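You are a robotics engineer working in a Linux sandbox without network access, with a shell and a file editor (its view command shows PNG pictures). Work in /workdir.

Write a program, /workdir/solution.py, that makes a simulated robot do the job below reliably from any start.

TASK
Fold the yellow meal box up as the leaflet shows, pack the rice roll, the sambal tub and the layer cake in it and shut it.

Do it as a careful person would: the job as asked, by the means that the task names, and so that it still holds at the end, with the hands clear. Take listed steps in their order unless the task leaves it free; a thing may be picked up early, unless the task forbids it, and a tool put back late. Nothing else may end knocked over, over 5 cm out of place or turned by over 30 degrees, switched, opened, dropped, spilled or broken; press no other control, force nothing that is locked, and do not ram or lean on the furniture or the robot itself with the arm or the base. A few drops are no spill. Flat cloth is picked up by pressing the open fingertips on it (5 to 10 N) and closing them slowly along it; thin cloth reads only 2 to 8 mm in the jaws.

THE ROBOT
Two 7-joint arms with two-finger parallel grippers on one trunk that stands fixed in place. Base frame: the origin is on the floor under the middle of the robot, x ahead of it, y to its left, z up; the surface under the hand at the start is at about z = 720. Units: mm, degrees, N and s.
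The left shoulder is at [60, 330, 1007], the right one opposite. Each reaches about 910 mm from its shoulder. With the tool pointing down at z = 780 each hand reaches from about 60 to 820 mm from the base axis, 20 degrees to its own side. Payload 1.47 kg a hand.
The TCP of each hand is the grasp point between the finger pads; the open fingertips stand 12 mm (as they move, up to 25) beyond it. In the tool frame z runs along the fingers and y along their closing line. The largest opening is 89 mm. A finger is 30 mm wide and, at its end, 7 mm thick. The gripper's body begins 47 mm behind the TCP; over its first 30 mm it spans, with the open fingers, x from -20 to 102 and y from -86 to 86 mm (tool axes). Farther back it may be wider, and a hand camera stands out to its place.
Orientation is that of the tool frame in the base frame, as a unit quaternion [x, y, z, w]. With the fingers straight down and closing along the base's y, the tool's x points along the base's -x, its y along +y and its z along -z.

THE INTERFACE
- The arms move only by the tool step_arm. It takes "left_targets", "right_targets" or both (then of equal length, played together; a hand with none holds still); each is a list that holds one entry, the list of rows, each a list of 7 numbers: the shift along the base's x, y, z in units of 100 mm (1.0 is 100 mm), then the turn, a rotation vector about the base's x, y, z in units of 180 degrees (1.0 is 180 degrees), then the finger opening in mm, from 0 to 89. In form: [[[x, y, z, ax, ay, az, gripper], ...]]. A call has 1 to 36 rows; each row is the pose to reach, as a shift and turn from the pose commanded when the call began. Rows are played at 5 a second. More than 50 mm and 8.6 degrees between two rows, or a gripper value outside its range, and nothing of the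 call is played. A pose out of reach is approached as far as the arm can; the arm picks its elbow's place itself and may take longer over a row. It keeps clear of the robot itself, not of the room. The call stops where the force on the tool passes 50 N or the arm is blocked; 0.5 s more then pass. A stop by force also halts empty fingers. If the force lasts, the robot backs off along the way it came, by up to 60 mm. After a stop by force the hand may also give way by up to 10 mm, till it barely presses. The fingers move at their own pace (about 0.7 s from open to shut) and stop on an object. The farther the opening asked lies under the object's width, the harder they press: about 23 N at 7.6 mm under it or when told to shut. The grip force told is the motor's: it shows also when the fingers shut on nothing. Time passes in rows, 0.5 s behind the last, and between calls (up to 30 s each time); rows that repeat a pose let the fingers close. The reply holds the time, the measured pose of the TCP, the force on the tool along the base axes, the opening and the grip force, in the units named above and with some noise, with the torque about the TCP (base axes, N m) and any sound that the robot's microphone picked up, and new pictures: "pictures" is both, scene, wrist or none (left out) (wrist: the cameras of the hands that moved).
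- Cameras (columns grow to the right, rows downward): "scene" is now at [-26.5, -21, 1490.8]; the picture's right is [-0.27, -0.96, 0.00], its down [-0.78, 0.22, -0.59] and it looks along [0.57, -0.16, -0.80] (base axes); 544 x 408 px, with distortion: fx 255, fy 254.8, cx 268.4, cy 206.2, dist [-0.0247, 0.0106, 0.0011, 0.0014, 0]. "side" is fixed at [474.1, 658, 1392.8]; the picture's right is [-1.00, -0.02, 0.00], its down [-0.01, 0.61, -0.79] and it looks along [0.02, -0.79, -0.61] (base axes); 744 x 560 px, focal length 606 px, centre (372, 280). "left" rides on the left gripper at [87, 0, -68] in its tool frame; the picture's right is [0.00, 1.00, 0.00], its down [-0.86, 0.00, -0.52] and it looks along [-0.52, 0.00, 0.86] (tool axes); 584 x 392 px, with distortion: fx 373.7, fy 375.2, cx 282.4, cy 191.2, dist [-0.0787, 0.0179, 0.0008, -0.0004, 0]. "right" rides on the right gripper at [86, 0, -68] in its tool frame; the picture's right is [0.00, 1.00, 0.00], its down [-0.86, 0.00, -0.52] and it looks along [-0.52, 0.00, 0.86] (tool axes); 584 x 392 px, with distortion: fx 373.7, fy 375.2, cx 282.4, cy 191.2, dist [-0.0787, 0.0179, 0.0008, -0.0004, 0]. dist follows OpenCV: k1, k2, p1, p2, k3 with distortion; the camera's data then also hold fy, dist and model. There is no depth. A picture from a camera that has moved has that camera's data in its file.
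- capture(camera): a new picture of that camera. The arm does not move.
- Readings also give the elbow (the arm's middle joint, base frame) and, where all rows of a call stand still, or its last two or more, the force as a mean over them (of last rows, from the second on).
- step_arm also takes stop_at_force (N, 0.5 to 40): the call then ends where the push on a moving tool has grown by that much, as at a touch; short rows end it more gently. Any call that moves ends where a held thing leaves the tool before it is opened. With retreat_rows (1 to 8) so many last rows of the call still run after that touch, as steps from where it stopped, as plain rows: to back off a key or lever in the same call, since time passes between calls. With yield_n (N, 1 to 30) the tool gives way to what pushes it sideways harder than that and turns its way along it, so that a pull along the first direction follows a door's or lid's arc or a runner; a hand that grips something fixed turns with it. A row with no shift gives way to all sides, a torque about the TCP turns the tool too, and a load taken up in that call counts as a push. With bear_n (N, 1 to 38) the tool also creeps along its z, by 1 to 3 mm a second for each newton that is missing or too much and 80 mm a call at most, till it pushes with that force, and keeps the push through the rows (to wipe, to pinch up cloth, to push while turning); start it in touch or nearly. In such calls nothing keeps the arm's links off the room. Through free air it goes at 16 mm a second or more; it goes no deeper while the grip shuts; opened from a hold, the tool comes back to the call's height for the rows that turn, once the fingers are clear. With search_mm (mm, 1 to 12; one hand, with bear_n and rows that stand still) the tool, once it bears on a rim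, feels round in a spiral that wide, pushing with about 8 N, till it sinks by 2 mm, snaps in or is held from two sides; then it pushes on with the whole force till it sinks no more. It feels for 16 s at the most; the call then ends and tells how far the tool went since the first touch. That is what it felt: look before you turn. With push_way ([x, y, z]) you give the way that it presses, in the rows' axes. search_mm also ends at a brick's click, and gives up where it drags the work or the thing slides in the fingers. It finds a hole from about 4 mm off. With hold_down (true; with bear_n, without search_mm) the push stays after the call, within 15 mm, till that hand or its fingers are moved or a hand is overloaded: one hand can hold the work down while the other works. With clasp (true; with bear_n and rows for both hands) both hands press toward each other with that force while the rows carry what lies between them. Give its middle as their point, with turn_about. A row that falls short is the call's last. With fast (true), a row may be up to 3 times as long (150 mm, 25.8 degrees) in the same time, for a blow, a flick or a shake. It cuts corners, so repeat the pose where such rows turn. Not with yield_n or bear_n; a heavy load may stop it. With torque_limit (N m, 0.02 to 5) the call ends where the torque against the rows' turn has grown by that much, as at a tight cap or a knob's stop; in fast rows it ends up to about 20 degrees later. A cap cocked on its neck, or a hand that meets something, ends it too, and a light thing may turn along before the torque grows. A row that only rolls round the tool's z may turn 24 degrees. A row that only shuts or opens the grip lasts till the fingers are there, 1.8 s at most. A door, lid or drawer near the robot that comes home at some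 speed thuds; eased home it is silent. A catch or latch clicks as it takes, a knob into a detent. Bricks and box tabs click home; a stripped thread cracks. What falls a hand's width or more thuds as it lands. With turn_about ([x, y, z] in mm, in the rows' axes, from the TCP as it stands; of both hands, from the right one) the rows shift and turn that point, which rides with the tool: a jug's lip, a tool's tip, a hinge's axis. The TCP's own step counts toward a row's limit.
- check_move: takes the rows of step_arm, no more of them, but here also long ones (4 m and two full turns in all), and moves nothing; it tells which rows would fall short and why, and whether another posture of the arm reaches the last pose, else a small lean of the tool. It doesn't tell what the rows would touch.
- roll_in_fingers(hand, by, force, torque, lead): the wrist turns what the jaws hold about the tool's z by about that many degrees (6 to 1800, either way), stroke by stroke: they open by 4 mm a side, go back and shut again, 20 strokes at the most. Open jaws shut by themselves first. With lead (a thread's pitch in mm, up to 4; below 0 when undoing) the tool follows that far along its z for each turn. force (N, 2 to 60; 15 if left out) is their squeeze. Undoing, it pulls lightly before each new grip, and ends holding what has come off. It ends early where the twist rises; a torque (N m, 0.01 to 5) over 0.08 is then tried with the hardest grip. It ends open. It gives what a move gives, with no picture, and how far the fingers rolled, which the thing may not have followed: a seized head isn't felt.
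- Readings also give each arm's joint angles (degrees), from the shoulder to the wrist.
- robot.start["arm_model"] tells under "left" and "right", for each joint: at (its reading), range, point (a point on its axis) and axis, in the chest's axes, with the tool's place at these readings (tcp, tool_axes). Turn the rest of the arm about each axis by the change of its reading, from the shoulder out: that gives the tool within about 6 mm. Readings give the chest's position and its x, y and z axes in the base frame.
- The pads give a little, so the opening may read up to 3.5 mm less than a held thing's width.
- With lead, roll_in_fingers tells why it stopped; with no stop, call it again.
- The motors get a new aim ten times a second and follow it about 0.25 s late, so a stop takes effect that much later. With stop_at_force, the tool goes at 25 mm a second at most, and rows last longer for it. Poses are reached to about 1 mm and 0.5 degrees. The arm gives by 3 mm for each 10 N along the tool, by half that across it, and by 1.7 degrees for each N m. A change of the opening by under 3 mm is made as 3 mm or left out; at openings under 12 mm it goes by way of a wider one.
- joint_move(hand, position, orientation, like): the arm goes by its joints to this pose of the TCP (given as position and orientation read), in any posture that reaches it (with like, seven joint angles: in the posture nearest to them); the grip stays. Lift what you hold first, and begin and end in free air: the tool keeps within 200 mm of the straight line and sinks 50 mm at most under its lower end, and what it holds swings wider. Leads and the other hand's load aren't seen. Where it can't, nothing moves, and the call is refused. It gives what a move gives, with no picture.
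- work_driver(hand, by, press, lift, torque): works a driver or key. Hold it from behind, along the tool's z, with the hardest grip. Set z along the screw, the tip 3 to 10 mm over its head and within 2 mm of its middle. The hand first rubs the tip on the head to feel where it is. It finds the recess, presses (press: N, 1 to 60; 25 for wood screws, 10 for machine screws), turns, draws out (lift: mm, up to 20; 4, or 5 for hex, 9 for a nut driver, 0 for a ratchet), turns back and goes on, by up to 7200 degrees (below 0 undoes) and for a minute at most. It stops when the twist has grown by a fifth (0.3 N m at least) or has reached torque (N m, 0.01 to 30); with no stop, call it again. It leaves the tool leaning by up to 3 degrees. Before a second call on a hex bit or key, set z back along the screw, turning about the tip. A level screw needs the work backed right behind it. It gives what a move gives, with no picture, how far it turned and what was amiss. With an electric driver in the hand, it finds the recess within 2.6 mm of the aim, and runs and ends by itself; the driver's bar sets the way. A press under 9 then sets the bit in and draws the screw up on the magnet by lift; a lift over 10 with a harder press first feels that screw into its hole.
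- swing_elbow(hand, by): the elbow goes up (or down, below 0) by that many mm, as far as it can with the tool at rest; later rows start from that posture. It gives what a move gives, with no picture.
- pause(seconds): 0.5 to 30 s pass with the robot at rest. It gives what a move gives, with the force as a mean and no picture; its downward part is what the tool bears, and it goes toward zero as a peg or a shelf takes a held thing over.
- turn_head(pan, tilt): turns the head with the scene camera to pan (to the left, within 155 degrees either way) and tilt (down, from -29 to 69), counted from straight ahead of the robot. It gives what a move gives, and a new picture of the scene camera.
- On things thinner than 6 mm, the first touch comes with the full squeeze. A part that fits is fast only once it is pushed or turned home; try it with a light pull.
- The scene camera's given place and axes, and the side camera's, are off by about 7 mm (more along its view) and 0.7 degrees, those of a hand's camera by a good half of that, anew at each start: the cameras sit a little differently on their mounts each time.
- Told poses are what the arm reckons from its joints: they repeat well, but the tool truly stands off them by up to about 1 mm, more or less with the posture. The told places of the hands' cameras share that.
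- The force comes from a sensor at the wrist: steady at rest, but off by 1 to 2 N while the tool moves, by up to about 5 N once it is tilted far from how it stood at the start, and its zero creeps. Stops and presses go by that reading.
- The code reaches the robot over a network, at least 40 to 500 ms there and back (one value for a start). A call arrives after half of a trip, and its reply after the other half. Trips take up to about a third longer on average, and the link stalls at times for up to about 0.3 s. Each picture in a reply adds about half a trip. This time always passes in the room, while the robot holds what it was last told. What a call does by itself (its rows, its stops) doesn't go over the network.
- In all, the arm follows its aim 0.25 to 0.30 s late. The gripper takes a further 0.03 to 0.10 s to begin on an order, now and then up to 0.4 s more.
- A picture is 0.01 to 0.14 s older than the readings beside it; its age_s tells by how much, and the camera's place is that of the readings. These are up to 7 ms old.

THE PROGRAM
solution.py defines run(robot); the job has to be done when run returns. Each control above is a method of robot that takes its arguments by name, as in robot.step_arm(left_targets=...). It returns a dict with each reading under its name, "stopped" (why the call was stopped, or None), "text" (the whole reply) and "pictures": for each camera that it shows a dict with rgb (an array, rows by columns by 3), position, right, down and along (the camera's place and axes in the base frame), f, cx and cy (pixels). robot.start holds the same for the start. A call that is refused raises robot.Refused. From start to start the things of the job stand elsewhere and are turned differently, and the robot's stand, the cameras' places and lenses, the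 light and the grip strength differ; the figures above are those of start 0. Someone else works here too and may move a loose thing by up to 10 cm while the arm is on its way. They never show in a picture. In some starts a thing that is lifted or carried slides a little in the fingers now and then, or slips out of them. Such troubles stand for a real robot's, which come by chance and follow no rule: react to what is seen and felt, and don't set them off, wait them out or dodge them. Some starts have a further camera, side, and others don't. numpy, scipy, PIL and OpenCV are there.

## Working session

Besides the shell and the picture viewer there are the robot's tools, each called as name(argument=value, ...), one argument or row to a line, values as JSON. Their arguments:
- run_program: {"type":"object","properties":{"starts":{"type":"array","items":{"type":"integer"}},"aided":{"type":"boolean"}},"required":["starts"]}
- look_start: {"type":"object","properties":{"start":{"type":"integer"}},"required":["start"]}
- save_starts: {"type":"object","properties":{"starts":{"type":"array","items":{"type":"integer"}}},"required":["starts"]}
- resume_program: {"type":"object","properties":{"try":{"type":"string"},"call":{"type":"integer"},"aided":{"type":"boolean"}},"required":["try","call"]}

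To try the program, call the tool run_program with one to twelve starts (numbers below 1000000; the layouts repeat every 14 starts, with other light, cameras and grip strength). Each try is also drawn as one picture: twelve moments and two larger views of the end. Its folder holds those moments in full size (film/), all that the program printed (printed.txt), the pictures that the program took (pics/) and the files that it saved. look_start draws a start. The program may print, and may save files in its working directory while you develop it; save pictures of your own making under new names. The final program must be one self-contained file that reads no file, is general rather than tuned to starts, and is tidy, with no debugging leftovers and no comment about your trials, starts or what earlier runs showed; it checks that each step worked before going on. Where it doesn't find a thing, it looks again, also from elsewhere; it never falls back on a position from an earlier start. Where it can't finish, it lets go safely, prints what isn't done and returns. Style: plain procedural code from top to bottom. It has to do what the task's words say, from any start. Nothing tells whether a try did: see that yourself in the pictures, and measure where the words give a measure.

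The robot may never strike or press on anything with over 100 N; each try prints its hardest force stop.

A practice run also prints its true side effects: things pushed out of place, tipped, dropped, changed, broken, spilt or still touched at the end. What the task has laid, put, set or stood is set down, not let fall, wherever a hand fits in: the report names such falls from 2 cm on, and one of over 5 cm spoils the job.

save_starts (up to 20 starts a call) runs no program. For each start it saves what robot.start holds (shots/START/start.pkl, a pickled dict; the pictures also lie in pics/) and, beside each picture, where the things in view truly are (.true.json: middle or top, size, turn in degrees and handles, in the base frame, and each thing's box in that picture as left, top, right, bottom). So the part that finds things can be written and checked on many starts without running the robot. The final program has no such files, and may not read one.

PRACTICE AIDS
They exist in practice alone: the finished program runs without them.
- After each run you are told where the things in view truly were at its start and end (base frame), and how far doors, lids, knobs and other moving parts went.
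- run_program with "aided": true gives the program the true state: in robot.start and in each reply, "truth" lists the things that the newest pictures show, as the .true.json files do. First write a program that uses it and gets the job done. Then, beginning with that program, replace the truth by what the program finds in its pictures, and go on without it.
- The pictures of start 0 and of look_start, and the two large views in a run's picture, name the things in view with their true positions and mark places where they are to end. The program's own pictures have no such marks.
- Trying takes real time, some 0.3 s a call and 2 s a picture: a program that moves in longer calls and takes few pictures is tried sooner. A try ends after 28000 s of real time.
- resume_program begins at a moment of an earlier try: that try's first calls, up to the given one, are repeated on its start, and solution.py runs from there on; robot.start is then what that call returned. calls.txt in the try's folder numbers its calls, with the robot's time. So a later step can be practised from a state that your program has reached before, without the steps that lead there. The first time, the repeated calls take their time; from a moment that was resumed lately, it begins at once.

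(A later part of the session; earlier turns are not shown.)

View /workdir/pics/m.png

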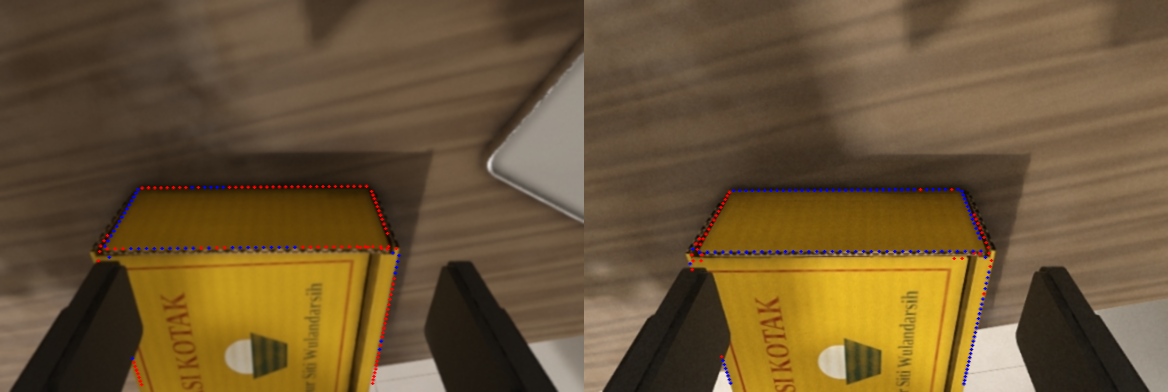

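```bash
cd /workdir; wc -l src/*.py; cat mk.sh
```

```text
  296 src/a_motion.py
  243 src/b1_box.py
   87 src/b2_look.py
   68 src/b3_food.py
  547 src/c_steps.py
   51 src/d_aid.py
 1292 total
#!/bin/sh
# mk.sh aid|final [extra.py]
cd /workdir
B="src/a_motion.py src/b1_box.py src/b2_look.py src/b3_food.py src/c_steps.py"
case $1 in
aid) cat $B src/d_aid.py $2 > solution.py;;
final) cat $B > solution.py;;
esac
python3 -c "import ast;ast.parse(open('solution.py').read())"
```

```bash
cd /workdir; cat src/a_motion.py src/b1_box.py
```

```text
"""Fold the meal box, pack the rice roll, the sambal tub and the layer cake in it, and shut it.

Box frame: origin on the table under the middle of the base, X across the sides, Y toward the lid.
A pose is (position, rotation matrix, opening) of a TCP in the base frame. Units: mm, degrees, N, s.
Card springs back to about 0.6 of the angle it was held at, so folds are overbent and then measured.
"""
import re
from contextlib import suppress

import cv2
import numpy as np
from scipy.spatial.transform import Rotation

HANDS = ('left', 'right')
DOWN = np.diag([-1.0, 1.0, -1.0])
UP = np.array([0.0, 0.0, 1.0])
HOVER = 130          # height of the fingertips between jobs and for looking
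NARROW = -15         # tool x of the narrow side of the fingers that faces away from the camera
FINGER = 6.5         # thickness of a finger
CARD = 3.0           # thickness of the card
# Give of the joints (rad per N mm) and of the tool (mm per N along and across it, rad per N mm).
JOINT_GIVE = np.array([0.37, 1.05, 2.1, 0.8, 0.5, 4.0, 28.0]) * 1e-6
GIVE_ALONG, GIVE_ACROSS, GIVE_TWIST = 0.27, 0.137, 18e-6

STATE = {}           # robot, last reply, clicks heard, the hand that holds the box down
AIM = {}             # the pose last commanded to each hand
BOX = {}             # origin, yaw and fold angles of the box as last seen


class Trouble(Exception):
    """A step did not work."""


class Slipped(Trouble):
    """A thing left the fingers."""


# ---------------------------------------------------------------- geometry

def vec(*values):
    return np.array(values, float)


def sin(angle):
    return np.sin(np.radians(angle))


def cos(angle):
    return np.cos(np.radians(angle))


def heading(direction):
    return np.degrees(np.arctan2(direction[1], direction[0]))


def turn(axis, angle):
    return Rotation.from_rotvec(vec(*axis) * np.radians(angle)).as_matrix()


def down(yaw, lean=0):
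    """Fingers down, the camera toward -X at yaw 0; the wrist leans toward -Y by lean."""
    return turn((1, 0, 0), lean) @ turn(UP, yaw) @ DOWN


def box_axes():
    return turn(UP, BOX['yaw'])


def finger_reach(opening):
    """How far the fingertips stand beyond the TCP; they ride on 55 mm links."""
    return np.sqrt(55 ** 2 - (opening / 2 - 9) ** 2) - 30.04


def tip_pose(point, rotation, opening=0, x=0, y=0):
    """The pose that puts the point (x, y) of the fingertips' plane at a point of the box frame."""
    rotation = box_axes() @ rotation
    place = BOX['origin'] + box_axes() @ vec(*point)
    return place - rotation @ vec(x, y, finger_reach(opening)), rotation, opening


# ---------------------------------------------------------------- moving

def note(reply):
    STATE['reply'] = reply
    for line in reply['text'].splitlines():
        if 'heard' in line:
            STATE['clicks'] += line.count('click')
    return reply


def reading(hand, name):
    return np.array(STATE['reply'][f'{hand}_{name}'], float)


def measured(hand):
    return reading(hand, 'position'), Rotation.from_quat(reading(hand, 'orientation')).as_matrix()


def tip_height(hand):
    position, rotation = measured(hand)
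    return (position + rotation[:, 2] * finger_reach(reading(hand, 'grip_width')))[2] - BOX['origin'][2]


def pause(seconds):
    note(STATE['robot'].pause(seconds=seconds))


def line(start, end, mm=40, rows=1):
    spin = Rotation.from_matrix(end[1] @ start[1].T).as_rotvec()
    shift = end[0] - start[0]
    rows = int(np.ceil(max(rows, np.linalg.norm(shift) / mm, np.degrees(np.linalg.norm(spin)) / 8)))
    return [(start[0] + shift * t, Rotation.from_rotvec(spin * t).as_matrix() @ start[1], end[2])
            for t in np.arange(1, rows + 1) / rows]


def polyline(hand, way, mm):
    return [pose for start, end in zip([AIM[hand], *way], way) for pose in line(start, end, mm)]


def padded(paths):
    count = max(map(len, paths.values()))
    return {hand: path + path[-1:] * (count - len(path)) for hand, path in paths.items()}


def row(hand, pose):
    spin = Rotation.from_matrix(pose[1] @ AIM[hand][1].T).as_rotvec()
    return [float(value) for value in (*(pose[0] - AIM[hand][0]) / 100, *spin / np.pi, pose[2])]


def play(paths, **options):
    """Play lists of poses for one or both hands; tells whether a touch that was asked for ended it."""
    while paths := {hand: path for hand, path in paths.items() if path}:
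        paths = padded(paths)
        targets = {f'{hand}_targets': [[row(hand, pose) for pose in path[:36]]] for hand, path in paths.items()}
        reply = note(STATE['robot'].step_arm(**targets, **options))
        AIM.update({hand: path[:36][-1] for hand, path in paths.items()})
        why = reply['stopped'] or ('a pose is out of reach' if 'out of reach' in reply['text'] else '')
        if not why:
            paths = {hand: path[36:] for hand, path in paths.items()}
            continue
        # A stop leaves the hands commanded to where they are, so a pressing hand has eased off.
        wanted = dict(AIM)
        for hand in HANDS if reply['stopped'] else paths:
            AIM[hand] = (*measured(hand), AIM[hand][2])
        if 'held thing left' not in why:
            if 'stop_at_force' in options and reply['stopped']:
                return True
            raise Trouble(why)
        if STATE['carrying']:
            raise Slipped('it slipped out of the fingers')
        done = int(re.search(r'row (\d+)', why)[1]) - 1
        rest = {hand: paths[hand][done:] if hand in paths else [wanted[hand]] for hand in HANDS}
        back = padded({hand: line(AIM[hand], path[0], rows=4) for hand, path in rest.items()})
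        paths = {hand: back[hand] + rest[hand][1:] for hand in HANDS}
    return False


def go(hand, *way, mm=40, **options):
    return play({hand: polyline(hand, way, mm)}, **options)


def go_both(left, right, mm=40):
    play({'left': polyline('left', left, mm), 'right': polyline('right', right, mm)})


def raised(pose, by):
    return pose[0] + UP * by, pose[1], pose[2]


def grip(hand, opening):
    go(hand, (*AIM[hand][:2], opening))


def lean_and_yaw(hand, rotation):
    """Split a rotation into its lean from straight down and a yaw within the wrist's range."""
    axis = np.cross(-UP, rotation[:, 2])
    size = np.linalg.norm(axis)
    lean = axis / max(size, 1e-9) * np.arctan2(size, -rotation[2, 2])
    lowest = -45 if hand == 'left' else -5
    yaw = heading(-Rotation.from_rotvec(-lean).apply(rotation[:, 0]))
    return lean, (yaw - lowest) % 360 + lowest


def swing(hand, start, end):
    """Like line, but the wrist goes the way round that its range allows."""
    (lean0, yaw0), (lean1, yaw1) = lean_and_yaw(hand, start[1]), lean_and_yaw(hand, end[1])
    side = 1 if hand == 'left' else -1
    wound = 180 + heading(start[0] - (60, 330 * side, 0)) + side * reading(hand, 'joint angles')[6]
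    yaw0 += 360 * round((wound - yaw0) / 360)
    angle = abs(yaw1 - yaw0) + np.degrees(np.linalg.norm(lean1 - lean0))
    rows = int(np.ceil(max(1, np.linalg.norm(end[0] - start[0]) / 45, angle / 8)))
    return [(start[0] + (end[0] - start[0]) * t,
             Rotation.from_rotvec(lean0 + (lean1 - lean0) * t).as_matrix() @ down(yaw0 + (yaw1 - yaw0) * t),
             end[2]) for t in np.arange(1, rows + 1) / rows]


def keep_elbow_up(hand):
    joints = reading(hand, 'joint angles')
    if abs(joints[1]) > 15 and abs(joints[2]) > 15:
        with suppress(STATE['robot'].Refused):
            note(STATE['robot'].swing_elbow(hand=hand, by=150))


def unwind(hand):
    """Turn back a shoulder that has wound itself half round, where it would soon meet its end stop."""
    joints, (position, rotation, _) = reading(hand, 'joint angles'), AIM[hand]
    if abs(joints[2]) > 90 and abs(joints[1]) > 10:
        like = vec((joints[0] + joints[2] + 180) % 360 - 180, -joints[1], 0, joints[3], 0, 60, joints[6])
        with suppress(STATE['robot'].Refused):
            note(STATE['robot'].joint_move(hand=hand, position=position.tolist(), like=like.tolist(),
                                           orientation=Rotation.from_matrix(rotation).as_quat().tolist()))


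def travel(height=115, **goals):
    """Take hands to poses: up to a TCP height over the table, across and down."""
    level = BOX['origin'][2] + height
    paths = {}
    for hand, goal in goals.items():
        start, end = (raised(pose, max(0, level - pose[0][2])) for pose in (AIM[hand], goal))
        across = swing(hand, start, end)
        wait = int(abs(goal[2] - start[2]) / 20 + 3) - len(across) if abs(goal[2] - start[2]) > 10 else 0
        paths[hand] = line(AIM[hand], start) + across + [end] * wait + line(end, goal)
    play(paths)
    for hand in goals:
        keep_elbow_up(hand)


def take_places(left, right):
    """Take both hands to poses in the air. They part first, and turn only while they are well apart."""
    middle = (left[0][1] + right[0][1]) / 2

    def apart(pose, side):
        position, rotation, opening = pose
        return position + vec(0, side * max(0, 165 - side * (position[1] - middle)), 0), rotation, opening

    lift_hands()
    go_both([apart(AIM['left'], 1)], [apart(AIM['right'], -1)])
    travel(left=apart(left, 1), right=apart(right, -1))
    for hand in HANDS:
        unwind(hand)
    go_both([left] * 2, [right] * 2)


def hover(x, y, yaw, opening=89, height=HOVER):
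    return tip_pose((x, y, height), down(yaw), opening)


def jacobian(hand):
    model = STATE['robot'].start['arm_model'][hand]
    rotation, shift, joints = np.eye(3), np.zeros(3), []
    for zero, point, axis, angle in zip(model['at'], model['point'], model['axis'], reading(hand, 'joint angles')):
        point, axis = rotation @ point + shift, rotation @ axis
        joints.append((point, axis))
        step = turn(axis, angle - zero)
        rotation, shift = step @ rotation, step @ (shift - point) + point
    tcp = rotation @ model['tcp'] + shift
    return np.array([[*np.cross(axis, tcp - point), *axis] for point, axis in joints]).T


def pushing(hand, pose, force, x=0, y=0):
    """The aim that ends at pose while the fingertips' point (x, y) pushes with a force in the box frame."""
    position, rotation, opening = pose
    load, along, arm = -box_axes() @ vec(*force), rotation[:, 2], jacobian(hand)
    torque = np.cross(rotation @ vec(x, y, finger_reach(opening)), load)
    give = arm @ (JOINT_GIVE * (arm.T @ np.r_[load, torque]))
    give += np.r_[GIVE_ACROSS * load + (GIVE_ALONG - GIVE_ACROSS) * along * (along @ load), GIVE_TWIST * torque]
    return position - give[:3], Rotation.from_rotvec(-give[3:]).as_matrix() @ rotation, opening


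def holding(sideways=(0, 0, 0)):
    """The aim of the hand that holds the box down, while it also pushes sideways."""
    hand, pose, force, corner = STATE['holder']
    return pushing(hand, pose, vec(*sideways) - UP * force, *corner)


def press(hand, point, yaw, force, lean=0):
    """Press the shut fingers on a point of the box and keep them there."""
    rotation = down(yaw, lean)
    corner = vec(-15, -5) * np.sign(np.round(rotation[2, :2], 2))
    pose = tip_pose(point, rotation, 0, *corner)
    travel(height=HOVER + 20, **{hand: raised(pose, 8)})
    STATE['holder'] = hand, pose, force, corner
    go(hand, holding(), holding(), mm=5)
    if reading(hand, 'ft_force')[2] < force / 2:
        raise Trouble('the holding hand feels no box under it')


def lift_hands():
    """Take both hands straight up, well over the box, easing off a press first."""
    level = max(BOX['origin'][2] + HOVER + 20, np.concatenate(panel_outlines(belief()))[:, 2].max() + 65)
    if STATE['holder']:
        hand, pose = STATE['holder'][:2]
        STATE['holder'] = None
        go(hand, raised(pose, 10), mm=8)
    go_both(*([raised(AIM[hand], max(0, level - AIM[hand][0][2]))] for hand in HANDS))


# ---------------------------------------------------------------- the box as a model

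def blank_panels():
    """The convex panels of the flat blank, parents first: parent, way out from the crease, and outline."""
    def mirrored(*half):
        return [*half, *((-x, y) for x, y in half[::-1])]

    shapes = {
        'base': (None, (0, 1), mirrored((91.5, -76.5), (91.5, 76.5))),
        'front wall': ('base', (0, -1), mirrored((92.3, -76.5), (92.3, -134.6))),
        'wall top': ('front wall', (0, -1), mirrored((88.8, -134.6), (88.8, -141.5))),
        'inner wall': ('wall top', (0, -1), mirrored((88.8, -141.5), (86, -196.8))),
        'back wall': ('base', (0, 1), mirrored((92.3, 76.5), (92.3, 135))),
        'lid': ('back wall', (0, 1), mirrored((87.5, 135), (87.5, 277.7))),
        'lid flap': ('lid', (0, 1), mirrored((82.5, 277.7), (70.7, 328))),
    }
    wing = vec((87.5, 141), (103.5, 147.2), (116, 160.1), (126.8, 176.2), (137, 196.5), (137, 252.2), (87.5, 271.8))
    ear = vec((95.3, 0), (95.3, 59.2), (137.5, 59.2), (147.5, 39.5), (147.5, 0))
    for side, x in (('left', -1), ('right', 1)):
        shapes[f'{side} lid wing'] = 'lid', (x, 0), wing * (x, 1)
        shapes[f'{side} side'] = 'base', (x, 0), vec((91.5, -73.3), (149.5, -73.3), (149.5, 75), (91.5, 75)) * (x, 1)
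        for end, y, crease in (('front', -1, -73.3), ('back', 1, 75)):
            shapes[f'{side} {end} ear'] = f'{side} side', (0, y), ear * (x, y) + (0, crease)
    panels = {}
    for name, (parent, outward, outline) in shapes.items():
        outline, outward = np.array(outline, float), vec(*outward)
        reach = outline @ outward
        middle = outline[reach == reach.max()].mean(0)
        normals = (np.roll(outline, -1, 0) - outline)[:, ::-1] * (1, -1)
        normals *= np.sign(normals[0] @ (outline[0] - outline.mean(0))) / np.linalg.norm(normals, axis=1)[:, None]
        panels[name] = dict(parent=parent, outward=vec(*outward, 0), length=np.ptp(reach), outline=outline,
                            hinge=vec(*(middle - outward * np.ptp(reach)), CARD / 2),
                            normals=normals, limits=(normals * outline).sum(1))
    return panels


def within(panel, points):
    return (points @ panel['normals'].T <= panel['limits']).all(-1)


def rim_points():
    """Points all round each panel: its number, the place, the way out, and whether the card is cut there."""
    rim = []
    for number, panel in enumerate(PANELS.values()):
        for start, end, normal in zip(panel['outline'], np.roll(panel['outline'], -1, 0), panel['normals']):
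            count = max(1, int(np.linalg.norm(end - start) / 4))
            for point in start + np.outer(np.arange(0.5, count) / count, end - start):
                cut = not any(within(other, point + normal) for other in PANELS.values())
                on_tab = point[1] < -196 and 30 < abs(point[0]) < 70
                if not on_tab:
                    rim.append((number, (*point, CARD / 2), (*normal, 0), cut))
    return dict(zip(('panel', 'point', 'outward', 'cut'), map(np.array, zip(*rim))))


PANELS = blank_panels()
RIM = rim_points()
PLACE = {'x': 10, 'y': 10, 'yaw': 4}
MOUNT = {(camera, axis): 0.0 for camera in (*HANDS, 'scene') for axis in range(6)}
MOUNT_PLAY = {(hand, axis): 4 if axis < 3 else 0.4 for hand in HANDS for axis in range(6)}


def belief():
    """What is known of the box and of how the cameras sit, as one set of numbers to be fitted."""
    return {'x': BOX['origin'][0], 'y': BOX['origin'][1], 'yaw': BOX['yaw'], **BOX['angles'], **MOUNT}


def panel_frames(guess):
    """Rotations and shifts that take each panel from the flat blank to the base frame."""
    frames = {None: (turn(UP, guess['yaw']), vec(guess['x'], guess['y'], BOX['origin'][2]))}
    for name, panel in PANELS.items():
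        rotation, shift = frames[panel['parent']]
        folded = rotation @ turn((panel['outward'][1], -panel['outward'][0], 0), guess[name])
        frames[name] = folded, shift + (rotation - folded) @ panel['hinge']
    return [np.array([frames[name][part] for name in PANELS]) for part in (0, 1)]


def panel_outlines(guess):
    return [np.c_[panel['outline'], np.full(len(panel['outline']), CARD / 2)] @ rotation.T + shift
            for panel, rotation, shift in zip(PANELS.values(), *panel_frames(guess))]


# ---------------------------------------------------------------- seeing

def square(size):
    return np.ones((size, size), np.uint8)


def view_of(camera, picture):
    """A picture freed of distortion, with how yellow it is and where black fingers hide things."""
    lens = np.array([[picture['f'], 0, picture['cx']], [0, picture.get('fy', picture['f']), picture['cy']], [0, 0, 1]])
    rgb = cv2.undistort(np.asarray(picture['rgb'], np.float32), lens, vec(*picture.get('dist', (0, 0, 0, 0))))
    rgb = cv2.GaussianBlur(rgb, (0, 0), 0.6)
    warm, blue = rgb[..., :2].min(-1), rgb[..., 2]
    yellow = warm - blue > 0.3 * (warm + blue) + 8
    black = cv2.morphologyEx(np.uint8(~yellow & (rgb.max(-1) < 62)), cv2.MORPH_OPEN, square(9))
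    return dict(camera=camera, lens=lens, rgb=rgb, position=vec(*picture['position']),
                axes=np.array([picture[name] for name in ('right', 'down', 'along')], float),
                yellowness=warm - blue, yellow=yellow, black=black > 0)


def take(camera):
    return view_of(camera, STATE['robot'].capture(camera=camera)['pictures'][camera])


def eye_of(view, guess):
    """The camera's place, and the matrix that takes directions to pixels."""
    mount = vec(*(guess[view['camera'], axis] for axis in range(6)))
    return view['position'] + mount[:3] @ view['axes'], view['lens'] @ turn(mount[3:], 1) @ view['axes']


def project(eye, points):
    seen = (points - eye[0]) @ eye[1].T
    return seen[..., :2] / np.maximum(seen[..., 2:], 20)


def rays(eye, pixels):
    return np.c_[pixels, np.ones(len(pixels))] @ np.linalg.inv(eye[1]).T


def on_level(view, pixels, height):
    eye = eye_of(view, MOUNT)
    ways = rays(eye, pixels)
    return eye[0] + ways * (BOX['origin'][2] + height - eye[0][2]) / ways[:, 2:]


def sample(image, pixels):
    pixels = np.float32(pixels)
    return cv2.remap(np.float32(image), pixels[..., 0], pixels[..., 1], cv2.INTER_LINEAR, None, cv2.BORDER_REPLICATE)


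def covered(eye, polygons, shape, scale):
    """The pixels that convex polygons cover in a picture made smaller by a scale."""
    mask = np.zeros(shape, np.uint8)
    for polygon in polygons:
        cv2.fillConvexPoly(mask, np.int32(((project(eye, polygon) + 0.5) / scale - 0.5) * 8), 1, shift=3)
    return mask > 0


def climb(merit, guess, steps, halvings):
    """Change the numbers named in steps as long as the merit grows, by ever smaller steps."""
    best = merit(guess)
    for share in 0.5 ** np.arange(halvings):
        for _ in range(12):
            trials = [{**guess, key: guess[key] + sign * step * share} for key, step in steps.items() for sign in (-1, 1)]
            merits = list(map(merit, trials))
            if max(merits) <= best:
                break
            best, guess = max(merits), trials[np.argmax(merits)]
    return guess


def area_merit(views, scale):
    """A function that tells how well a guess covers the yellow in the pictures, and nothing else."""
    weights = [cv2.resize(np.where(view['yellow'], 1.0, -0.6 * ~view['black']), None, fx=1 / scale, fy=1 / scale,
                          interpolation=cv2.INTER_AREA) for view in views]

    def merit(guess):
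        outlines = panel_outlines(guess)
        return sum(weight[covered(eye_of(view, guess), outlines, weight.shape, scale)].sum()
                   for view, weight in zip(views, weights)) * scale ** 2

    return merit


def rim_places(eye, frames):
    """The rim points on the faces that the camera sees, and the panels' normals there."""
    rotations, shifts = (part[RIM['panel']] for part in frames)
    points, normals = np.einsum('nij,nj->ni', rotations, RIM['point']) + shifts, rotations[:, :, 2]
    return points + normals * np.sign(((eye[0] - points) * normals).sum(1))[:, None] * CARD / 2, normals


def panel_depths(eye, frames, pixels):
    """For each panel, how far from the camera the pixels' rays meet it."""
    depths = []
    for panel, rotation, shift in zip(PANELS.values(), *frames):
        start, ways = (eye[0] - shift) @ rotation, rays(eye, pixels) @ rotation
        depth = (CARD * (start[2] > CARD / 2) - start[2]) / (ways[:, 2] + 1e-12)
        depths.append(np.where((depth > 0) & within(panel, start[:2] + ways[:, :2] * depth[:, None]), depth, np.inf))
    return np.array(depths)


def find_edges(view, guess, reach, left_out=()):
    """Where the yellow ends near the rim points that should show as edges.

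    Gives the points' numbers, their pixels, their way out in the picture, how many pixels farther out
    the edge lies, and whether there is one.
    """
    eye, frames = eye_of(view, guess), panel_frames(guess)
    points, normals = rim_places(eye, frames)
    outward = np.einsum('nij,nj->ni', frames[0][RIM['panel']], RIM['outward'])
    pixels = project(eye, points)
    ways = (project(eye, points + np.cross(normals, outward)) - pixels)[:, ::-1] * (1, -1)
    ways *= np.sign(((project(eye, points + outward) - pixels) * ways).sum(1))[:, None]
    ways /= np.linalg.norm(ways, axis=1)[:, None] + 1e-9
    sight = (eye[0] - points) / np.linalg.norm(eye[0] - points, axis=1)[:, None]
    inner, outer = (panel_depths(eye, frames, pixels + ways * by) for by in (-3, 4))
    own = inner[RIM['panel'], np.arange(len(points))]
    # An edge shows against the room, or against other panels where its dark cut faces the camera.
    shows = np.isinf(outer.min(0)) | RIM['cut'] & ((sight * outward).sum(1) > 0.4)
    shows &= abs((sight * normals).sum(1)) > 0.22
    shows &= np.isfinite(own) & (own <= inner.min(0)) & (outer.min(0) > own - 6)
    shows &= ((pixels > 6) & (pixels < vec(*view['yellow'].shape[::-1]) - 7)).all(1)
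    shows &= sample(view['black'], (pixels - ways * 4)[:, None])[:, 0] == 0
    shows &= ~np.isin(RIM['panel'], [list(PANELS).index(name) for name in left_out])
    numbers, offsets = np.flatnonzero(shows), np.arange(-reach - 1.5, reach + 1.6, 0.5)
    profile, yellow = (sample(view[image], pixels[:, None] + ways[:, None] * offsets[:, None])[shows]
                       for image in ('yellowness', 'yellow'))
    drop, each = profile[:, :-4] - profile[:, 4:], np.arange(len(numbers))
    at = np.argmax(drop[:, 1:-1] * (1 - 0.5 * (offsets[3:-3] / reach) ** 2), 1) + 1
    before, peak, after = (drop[each, at + by] for by in (-1, 0, 1))
    fine = np.clip((before - after) / np.minimum(before + after - 2 * peak, -1e-6) / 4, -0.5, 0.5)
    found = (peak > 0.22 * profile[each, at] + 4) & (profile[each, at] > 25)
    found |= yellow[each, at - 1] - yellow[each, at + 5] > 0.5
    return numbers, pixels[shows], ways[shows], offsets[at + 2] + fine, found


def edge_count(views, guess, slack, left_out=()):
    """How many rim points have an edge where the guess puts them, and how many should."""
    edges = [find_edges(view, guess, slack + 2, left_out) for view in views]
    met = [found & (abs(off) < slack) for *_, off, found in edges]
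    return sum(map(np.sum, met)), sum(map(len, met))


def fit_edges(views, guess, spreads, left_out=()):
    """Change the numbers named in spreads, by about so much at most, till the rim lies on the edges."""
    def misses(trial):
        frames = panel_frames(trial)
        eyes = [eye_of(view, trial) for view in views]
        return np.concatenate([(((project(eye, rim_places(eye, frames)[0][numbers]) - pixels) * ways).sum(1) - off)[found]
                               for eye, (numbers, pixels, ways, off, found) in zip(eyes, edges)])

    first, prior = guess, 2 / vec(*spreads.values()) ** 2
    for reach in (12, 8, 5, 3, 3):
        edges = [find_edges(view, guess, reach, left_out) for view in views]
        miss = misses(guess)
        slopes = np.array([(misses({**guess, key: guess[key] + 0.01}) - miss) / 0.01 for key in spreads])
        drift, step = vec(*(guess[key] - first[key] for key in spreads)), np.zeros(len(spreads))
        for _ in range(6):
            weighted = slopes / (1 + ((miss + step @ slopes) * 4 / reach) ** 2)
            step = -np.linalg.solve(weighted @ slopes.T + np.diag(prior), weighted @ miss + prior * drift)
        guess = {**guess, **{key: guess[key] + change for key, change in zip(spreads, step)}}
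    return guess
```

```bash
cd /workdir; cat src/b2_look.py src/b3_food.py
```

```text
def believe(guess):
    """Keep a fitted guess; tells how far the box is from where it was thought to be."""
    shift = np.hypot(guess['x'] - BOX['origin'][0], guess['y'] - BOX['origin'][1])
    shift += 2 * abs((guess['yaw'] - BOX['yaw'] + 180) % 360 - 180)
    BOX.update(origin=vec(guess['x'], guess['y'], BOX['origin'][2]), yaw=(guess['yaw'] + 180) % 360 - 180,
               angles={name: guess[name] for name in PANELS})
    return shift


def blobs(mask, least):
    """The pixels of each connected patch of a mask, largest first."""
    _, labels, stats, _ = cv2.connectedComponentsWithStats(np.uint8(mask))
    return [np.argwhere(labels == label)[:, ::-1] for label in np.argsort(-stats[:, 4])
            if label and stats[label, 4] >= least]


def box_from_afar(view):
    """The box's rough place in a picture that shows most of it, or None."""
    for pixels in blobs(view['yellow'], 800)[:2]:
        merit, middle = area_merit([view], 2), on_level(view, pixels, CARD).mean(0)
        guesses = []
        for yaw in range(-180, 180, 15):
            guess = {**belief(), 'x': 0, 'y': 0, 'yaw': yaw}
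            x, y, _ = middle - np.concatenate(panel_outlines(guess)).mean(0)
            guesses.append({**guess, 'x': x, 'y': y})
        best = max((climb(merit, guess, {'x': 24, 'y': 24, 'yaw': 8}, 4) for guess in sorted(guesses, key=merit)[-8:]),
                   key=merit)
        cover = covered(eye_of(view, best), panel_outlines(best), view['yellow'].shape, 1)
        if cover[pixels[:, 1], pixels[:, 0]].mean() > 0.88 and view['yellow'][cover].mean() > 0.6:
            return best
    return None


def find_box():
    """Find the box with the head camera; if it does not show, take the hands aside and turn the head."""
    guess = box_from_afar(take('scene'))
    for pan, tilt in ((0, 55), (-25, 50), (25, 50)):
        if guess is None:
            lift_hands()
            travel(height=250, left=(vec(420, 400, 1000), down(270), 89), right=(vec(420, -330, 1000), down(90), 89))
            note(STATE['robot'].turn_head(pan=pan, tilt=tilt))
            guess = box_from_afar(take('scene'))
    if guess is None:
        raise Trouble('the box is nowhere to be seen')
    believe(guess)


def fit_box(views, guess, moved):
    """Fit the box's place, sweep each moved panel through its range, then fit all of that together."""
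    area = area_merit(views, 4)
    unsure = [name for name in PANELS if {name, PANELS[name]['parent']} & set(moved)]
    spreads = PLACE if STATE['calibrated'] else {**PLACE, **MOUNT_PLAY}
    guess = fit_edges(views, guess, spreads, unsure)
    for index, name in enumerate(moved):
        def merit(trial):
            met, due = edge_count(views, trial, 2.5, list(moved)[index + 1:])
            return met - 0.4 * (due - met) + area(trial) / 150 - abs(trial[name] - moved[name]) / 20

        guess = max(({**guess, name: angle} for angle in np.arange(-72.0, 170, 3)), key=merit)
    return fit_edges(views, guess, {**spreads, **dict.fromkeys(moved, 3)})


def locate(views, moved):
    """The box as the pictures show it: near where it was, or else wherever the yellow has gone."""
    def support(trial):
        met, due = edge_count(views, trial, 3)
        return met / max(due, 50)

    guess = {**belief(), **moved}
    best = fit_box(views, guess, moved)
    if support(best) < 0.85:
        area = area_merit(views, 4)
        starts = [{**guess, 'x': guess['x'] + x, 'y': guess['y'] + y, 'yaw': guess['yaw'] + yaw}
                  for x in (-70, 0, 70) for y in (-70, 0, 70) for yaw in (-20, 0, 20)]
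        rough = max((climb(area, start, {'x': 24, 'y': 24, 'yaw': 8}, 5) for start in sorted(starts, key=area)[-5:]),
                    key=area)
        best = max(best, fit_box(views, rough, moved), key=support)
    if support(best) < 0.5:
        raise Trouble('the box does not look as it should')
    return best


def look(*hands, moved=None):
    """See the box from the hands. moved names panels that were folded, with the angles to be expected."""
    return believe(locate([take(hand) for hand in hands], moved or {}))


def solid(*layers):
    """The corners of a solid that is given as rectangles: half length, half width, height."""
    return vec(*((x * length, y * width, z) for length, width, z in layers for x in (-1, 1) for y in (-1, 1)))


# For each food: its size, how far the jaws close under its width, how high over its foot the fingertips take it,
# its place in the box, the shape of the part that has its colour, and how well a patch has to match that.
FOODS = {
    'rice roll': dict(length=90, width=39, squeeze=5, height=4, place=(-32, 0), match=0.78,
                      shape=solid((35, 12, 1), (35, 19.5, 8), (45, 10, 8), (45, 10, 21), (35, 19.5, 21), (35, 11, 29))),
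    'sambal tub': dict(length=47, width=47, squeeze=4, height=12, place=(33, 38), match=0.87,
                       shape=vec(*((19.7 * cos(angle), 19.7 * sin(angle), 28) for angle in range(0, 360, 15)))),
    'layer cake': dict(length=60, width=36, squeeze=4, height=6, place=(33, -24), match=0.72,
                       shape=solid((30, 18, 25), (30, 18, 28))),
}
SEEN = {}            # where each food was last seen: the middle of its foot, and its yaw


def food_patches(view):
    """For each food, the patches of pixels that have its colour: green leaf, red lid, pink icing.

    Glare pales the foods and the steel tray mirrors them, so each colour is sought at several strengths.
    """
    def opened(mask, size):
        return cv2.morphologyEx(np.uint8(mask), cv2.MORPH_OPEN, square(size))

    def patches(masks):
        return [pixels for mask in masks for pixels in blobs(mask, 200)[:5]]

    red, green, blue = view['rgb'].transpose(2, 0, 1)
    tone = (blue - green) / np.maximum(red - green, 1)
    reds = [(red > green * (1 + more) + 30 * more + 3) & (tone > -0.3) for more in (0.38, 0.16, 0.07)]
    greenish = (green > 1.02 * red) & (cv2.dilate(np.uint8(reds[0]), square(7)) == 0)
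    greens = [greenish & (2 * green - red - blue > more * (2 * green + 6)) for more in (0.24, 0.11)]
    return {'rice roll': patches(cv2.morphologyEx(opened(mask, 3), cv2.MORPH_CLOSE, square(19)) for mask in greens),
            'sambal tub': [pixels for pixels in patches(opened(mask, 3) for mask in reds)
                           if np.median(tone[pixels[:, 1], pixels[:, 0]]) < 0.05],
            'layer cake': patches(opened(mask & (tone > 0.04), 7) for mask in reds)}


def fit_food(view, pixels, shape):
    """Lay a shape over a patch of pixels; gives how well they match, its place and its yaw."""
    def merit(guess):
        points = shape @ turn(UP, guess['yaw']).T + (guess['x'], guess['y'], foot)
        outline = cv2.convexHull(np.float32(project(eye, points)))
        common = cv2.intersectConvexConvex(outline, patch)[0]
        return common / (cv2.contourArea(outline) + cv2.contourArea(patch) - common)

    eye, foot = eye_of(view, MOUNT), BOX['origin'][2] + CARD
    patch = cv2.convexHull(np.float32(np.concatenate([pixels - 0.4, pixels + 0.4])))
    x, y, _ = on_level(view, patch[:, 0], CARD + shape[:, 2].mean()).mean(0)
    rough = max(({'x': x, 'y': y, 'yaw': yaw} for yaw in range(0, 180, 15)), key=merit)
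    best = climb(merit, rough, {'x': 4, 'y': 4, 'yaw': 6}, 5)
    return merit(best), vec(best['x'], best['y'], foot), best['yaw']


def foods_in(view):
    """The foods that a picture shows on the table or in the box; they are also kept in SEEN."""
    found = {}
    for name, patches in food_patches(view).items():
        fits = [fit_food(view, pixels, FOODS[name]['shape']) for pixels in patches]
        fits = [fit for fit in fits if fit[0] > FOODS[name]['match'] and 280 < fit[1][0] < 820 and abs(fit[1][1]) < 780]
        if fits:
            found[name] = max(fits, key=lambda fit: fit[0])[1:]
    SEEN.update(found)
    return found
```

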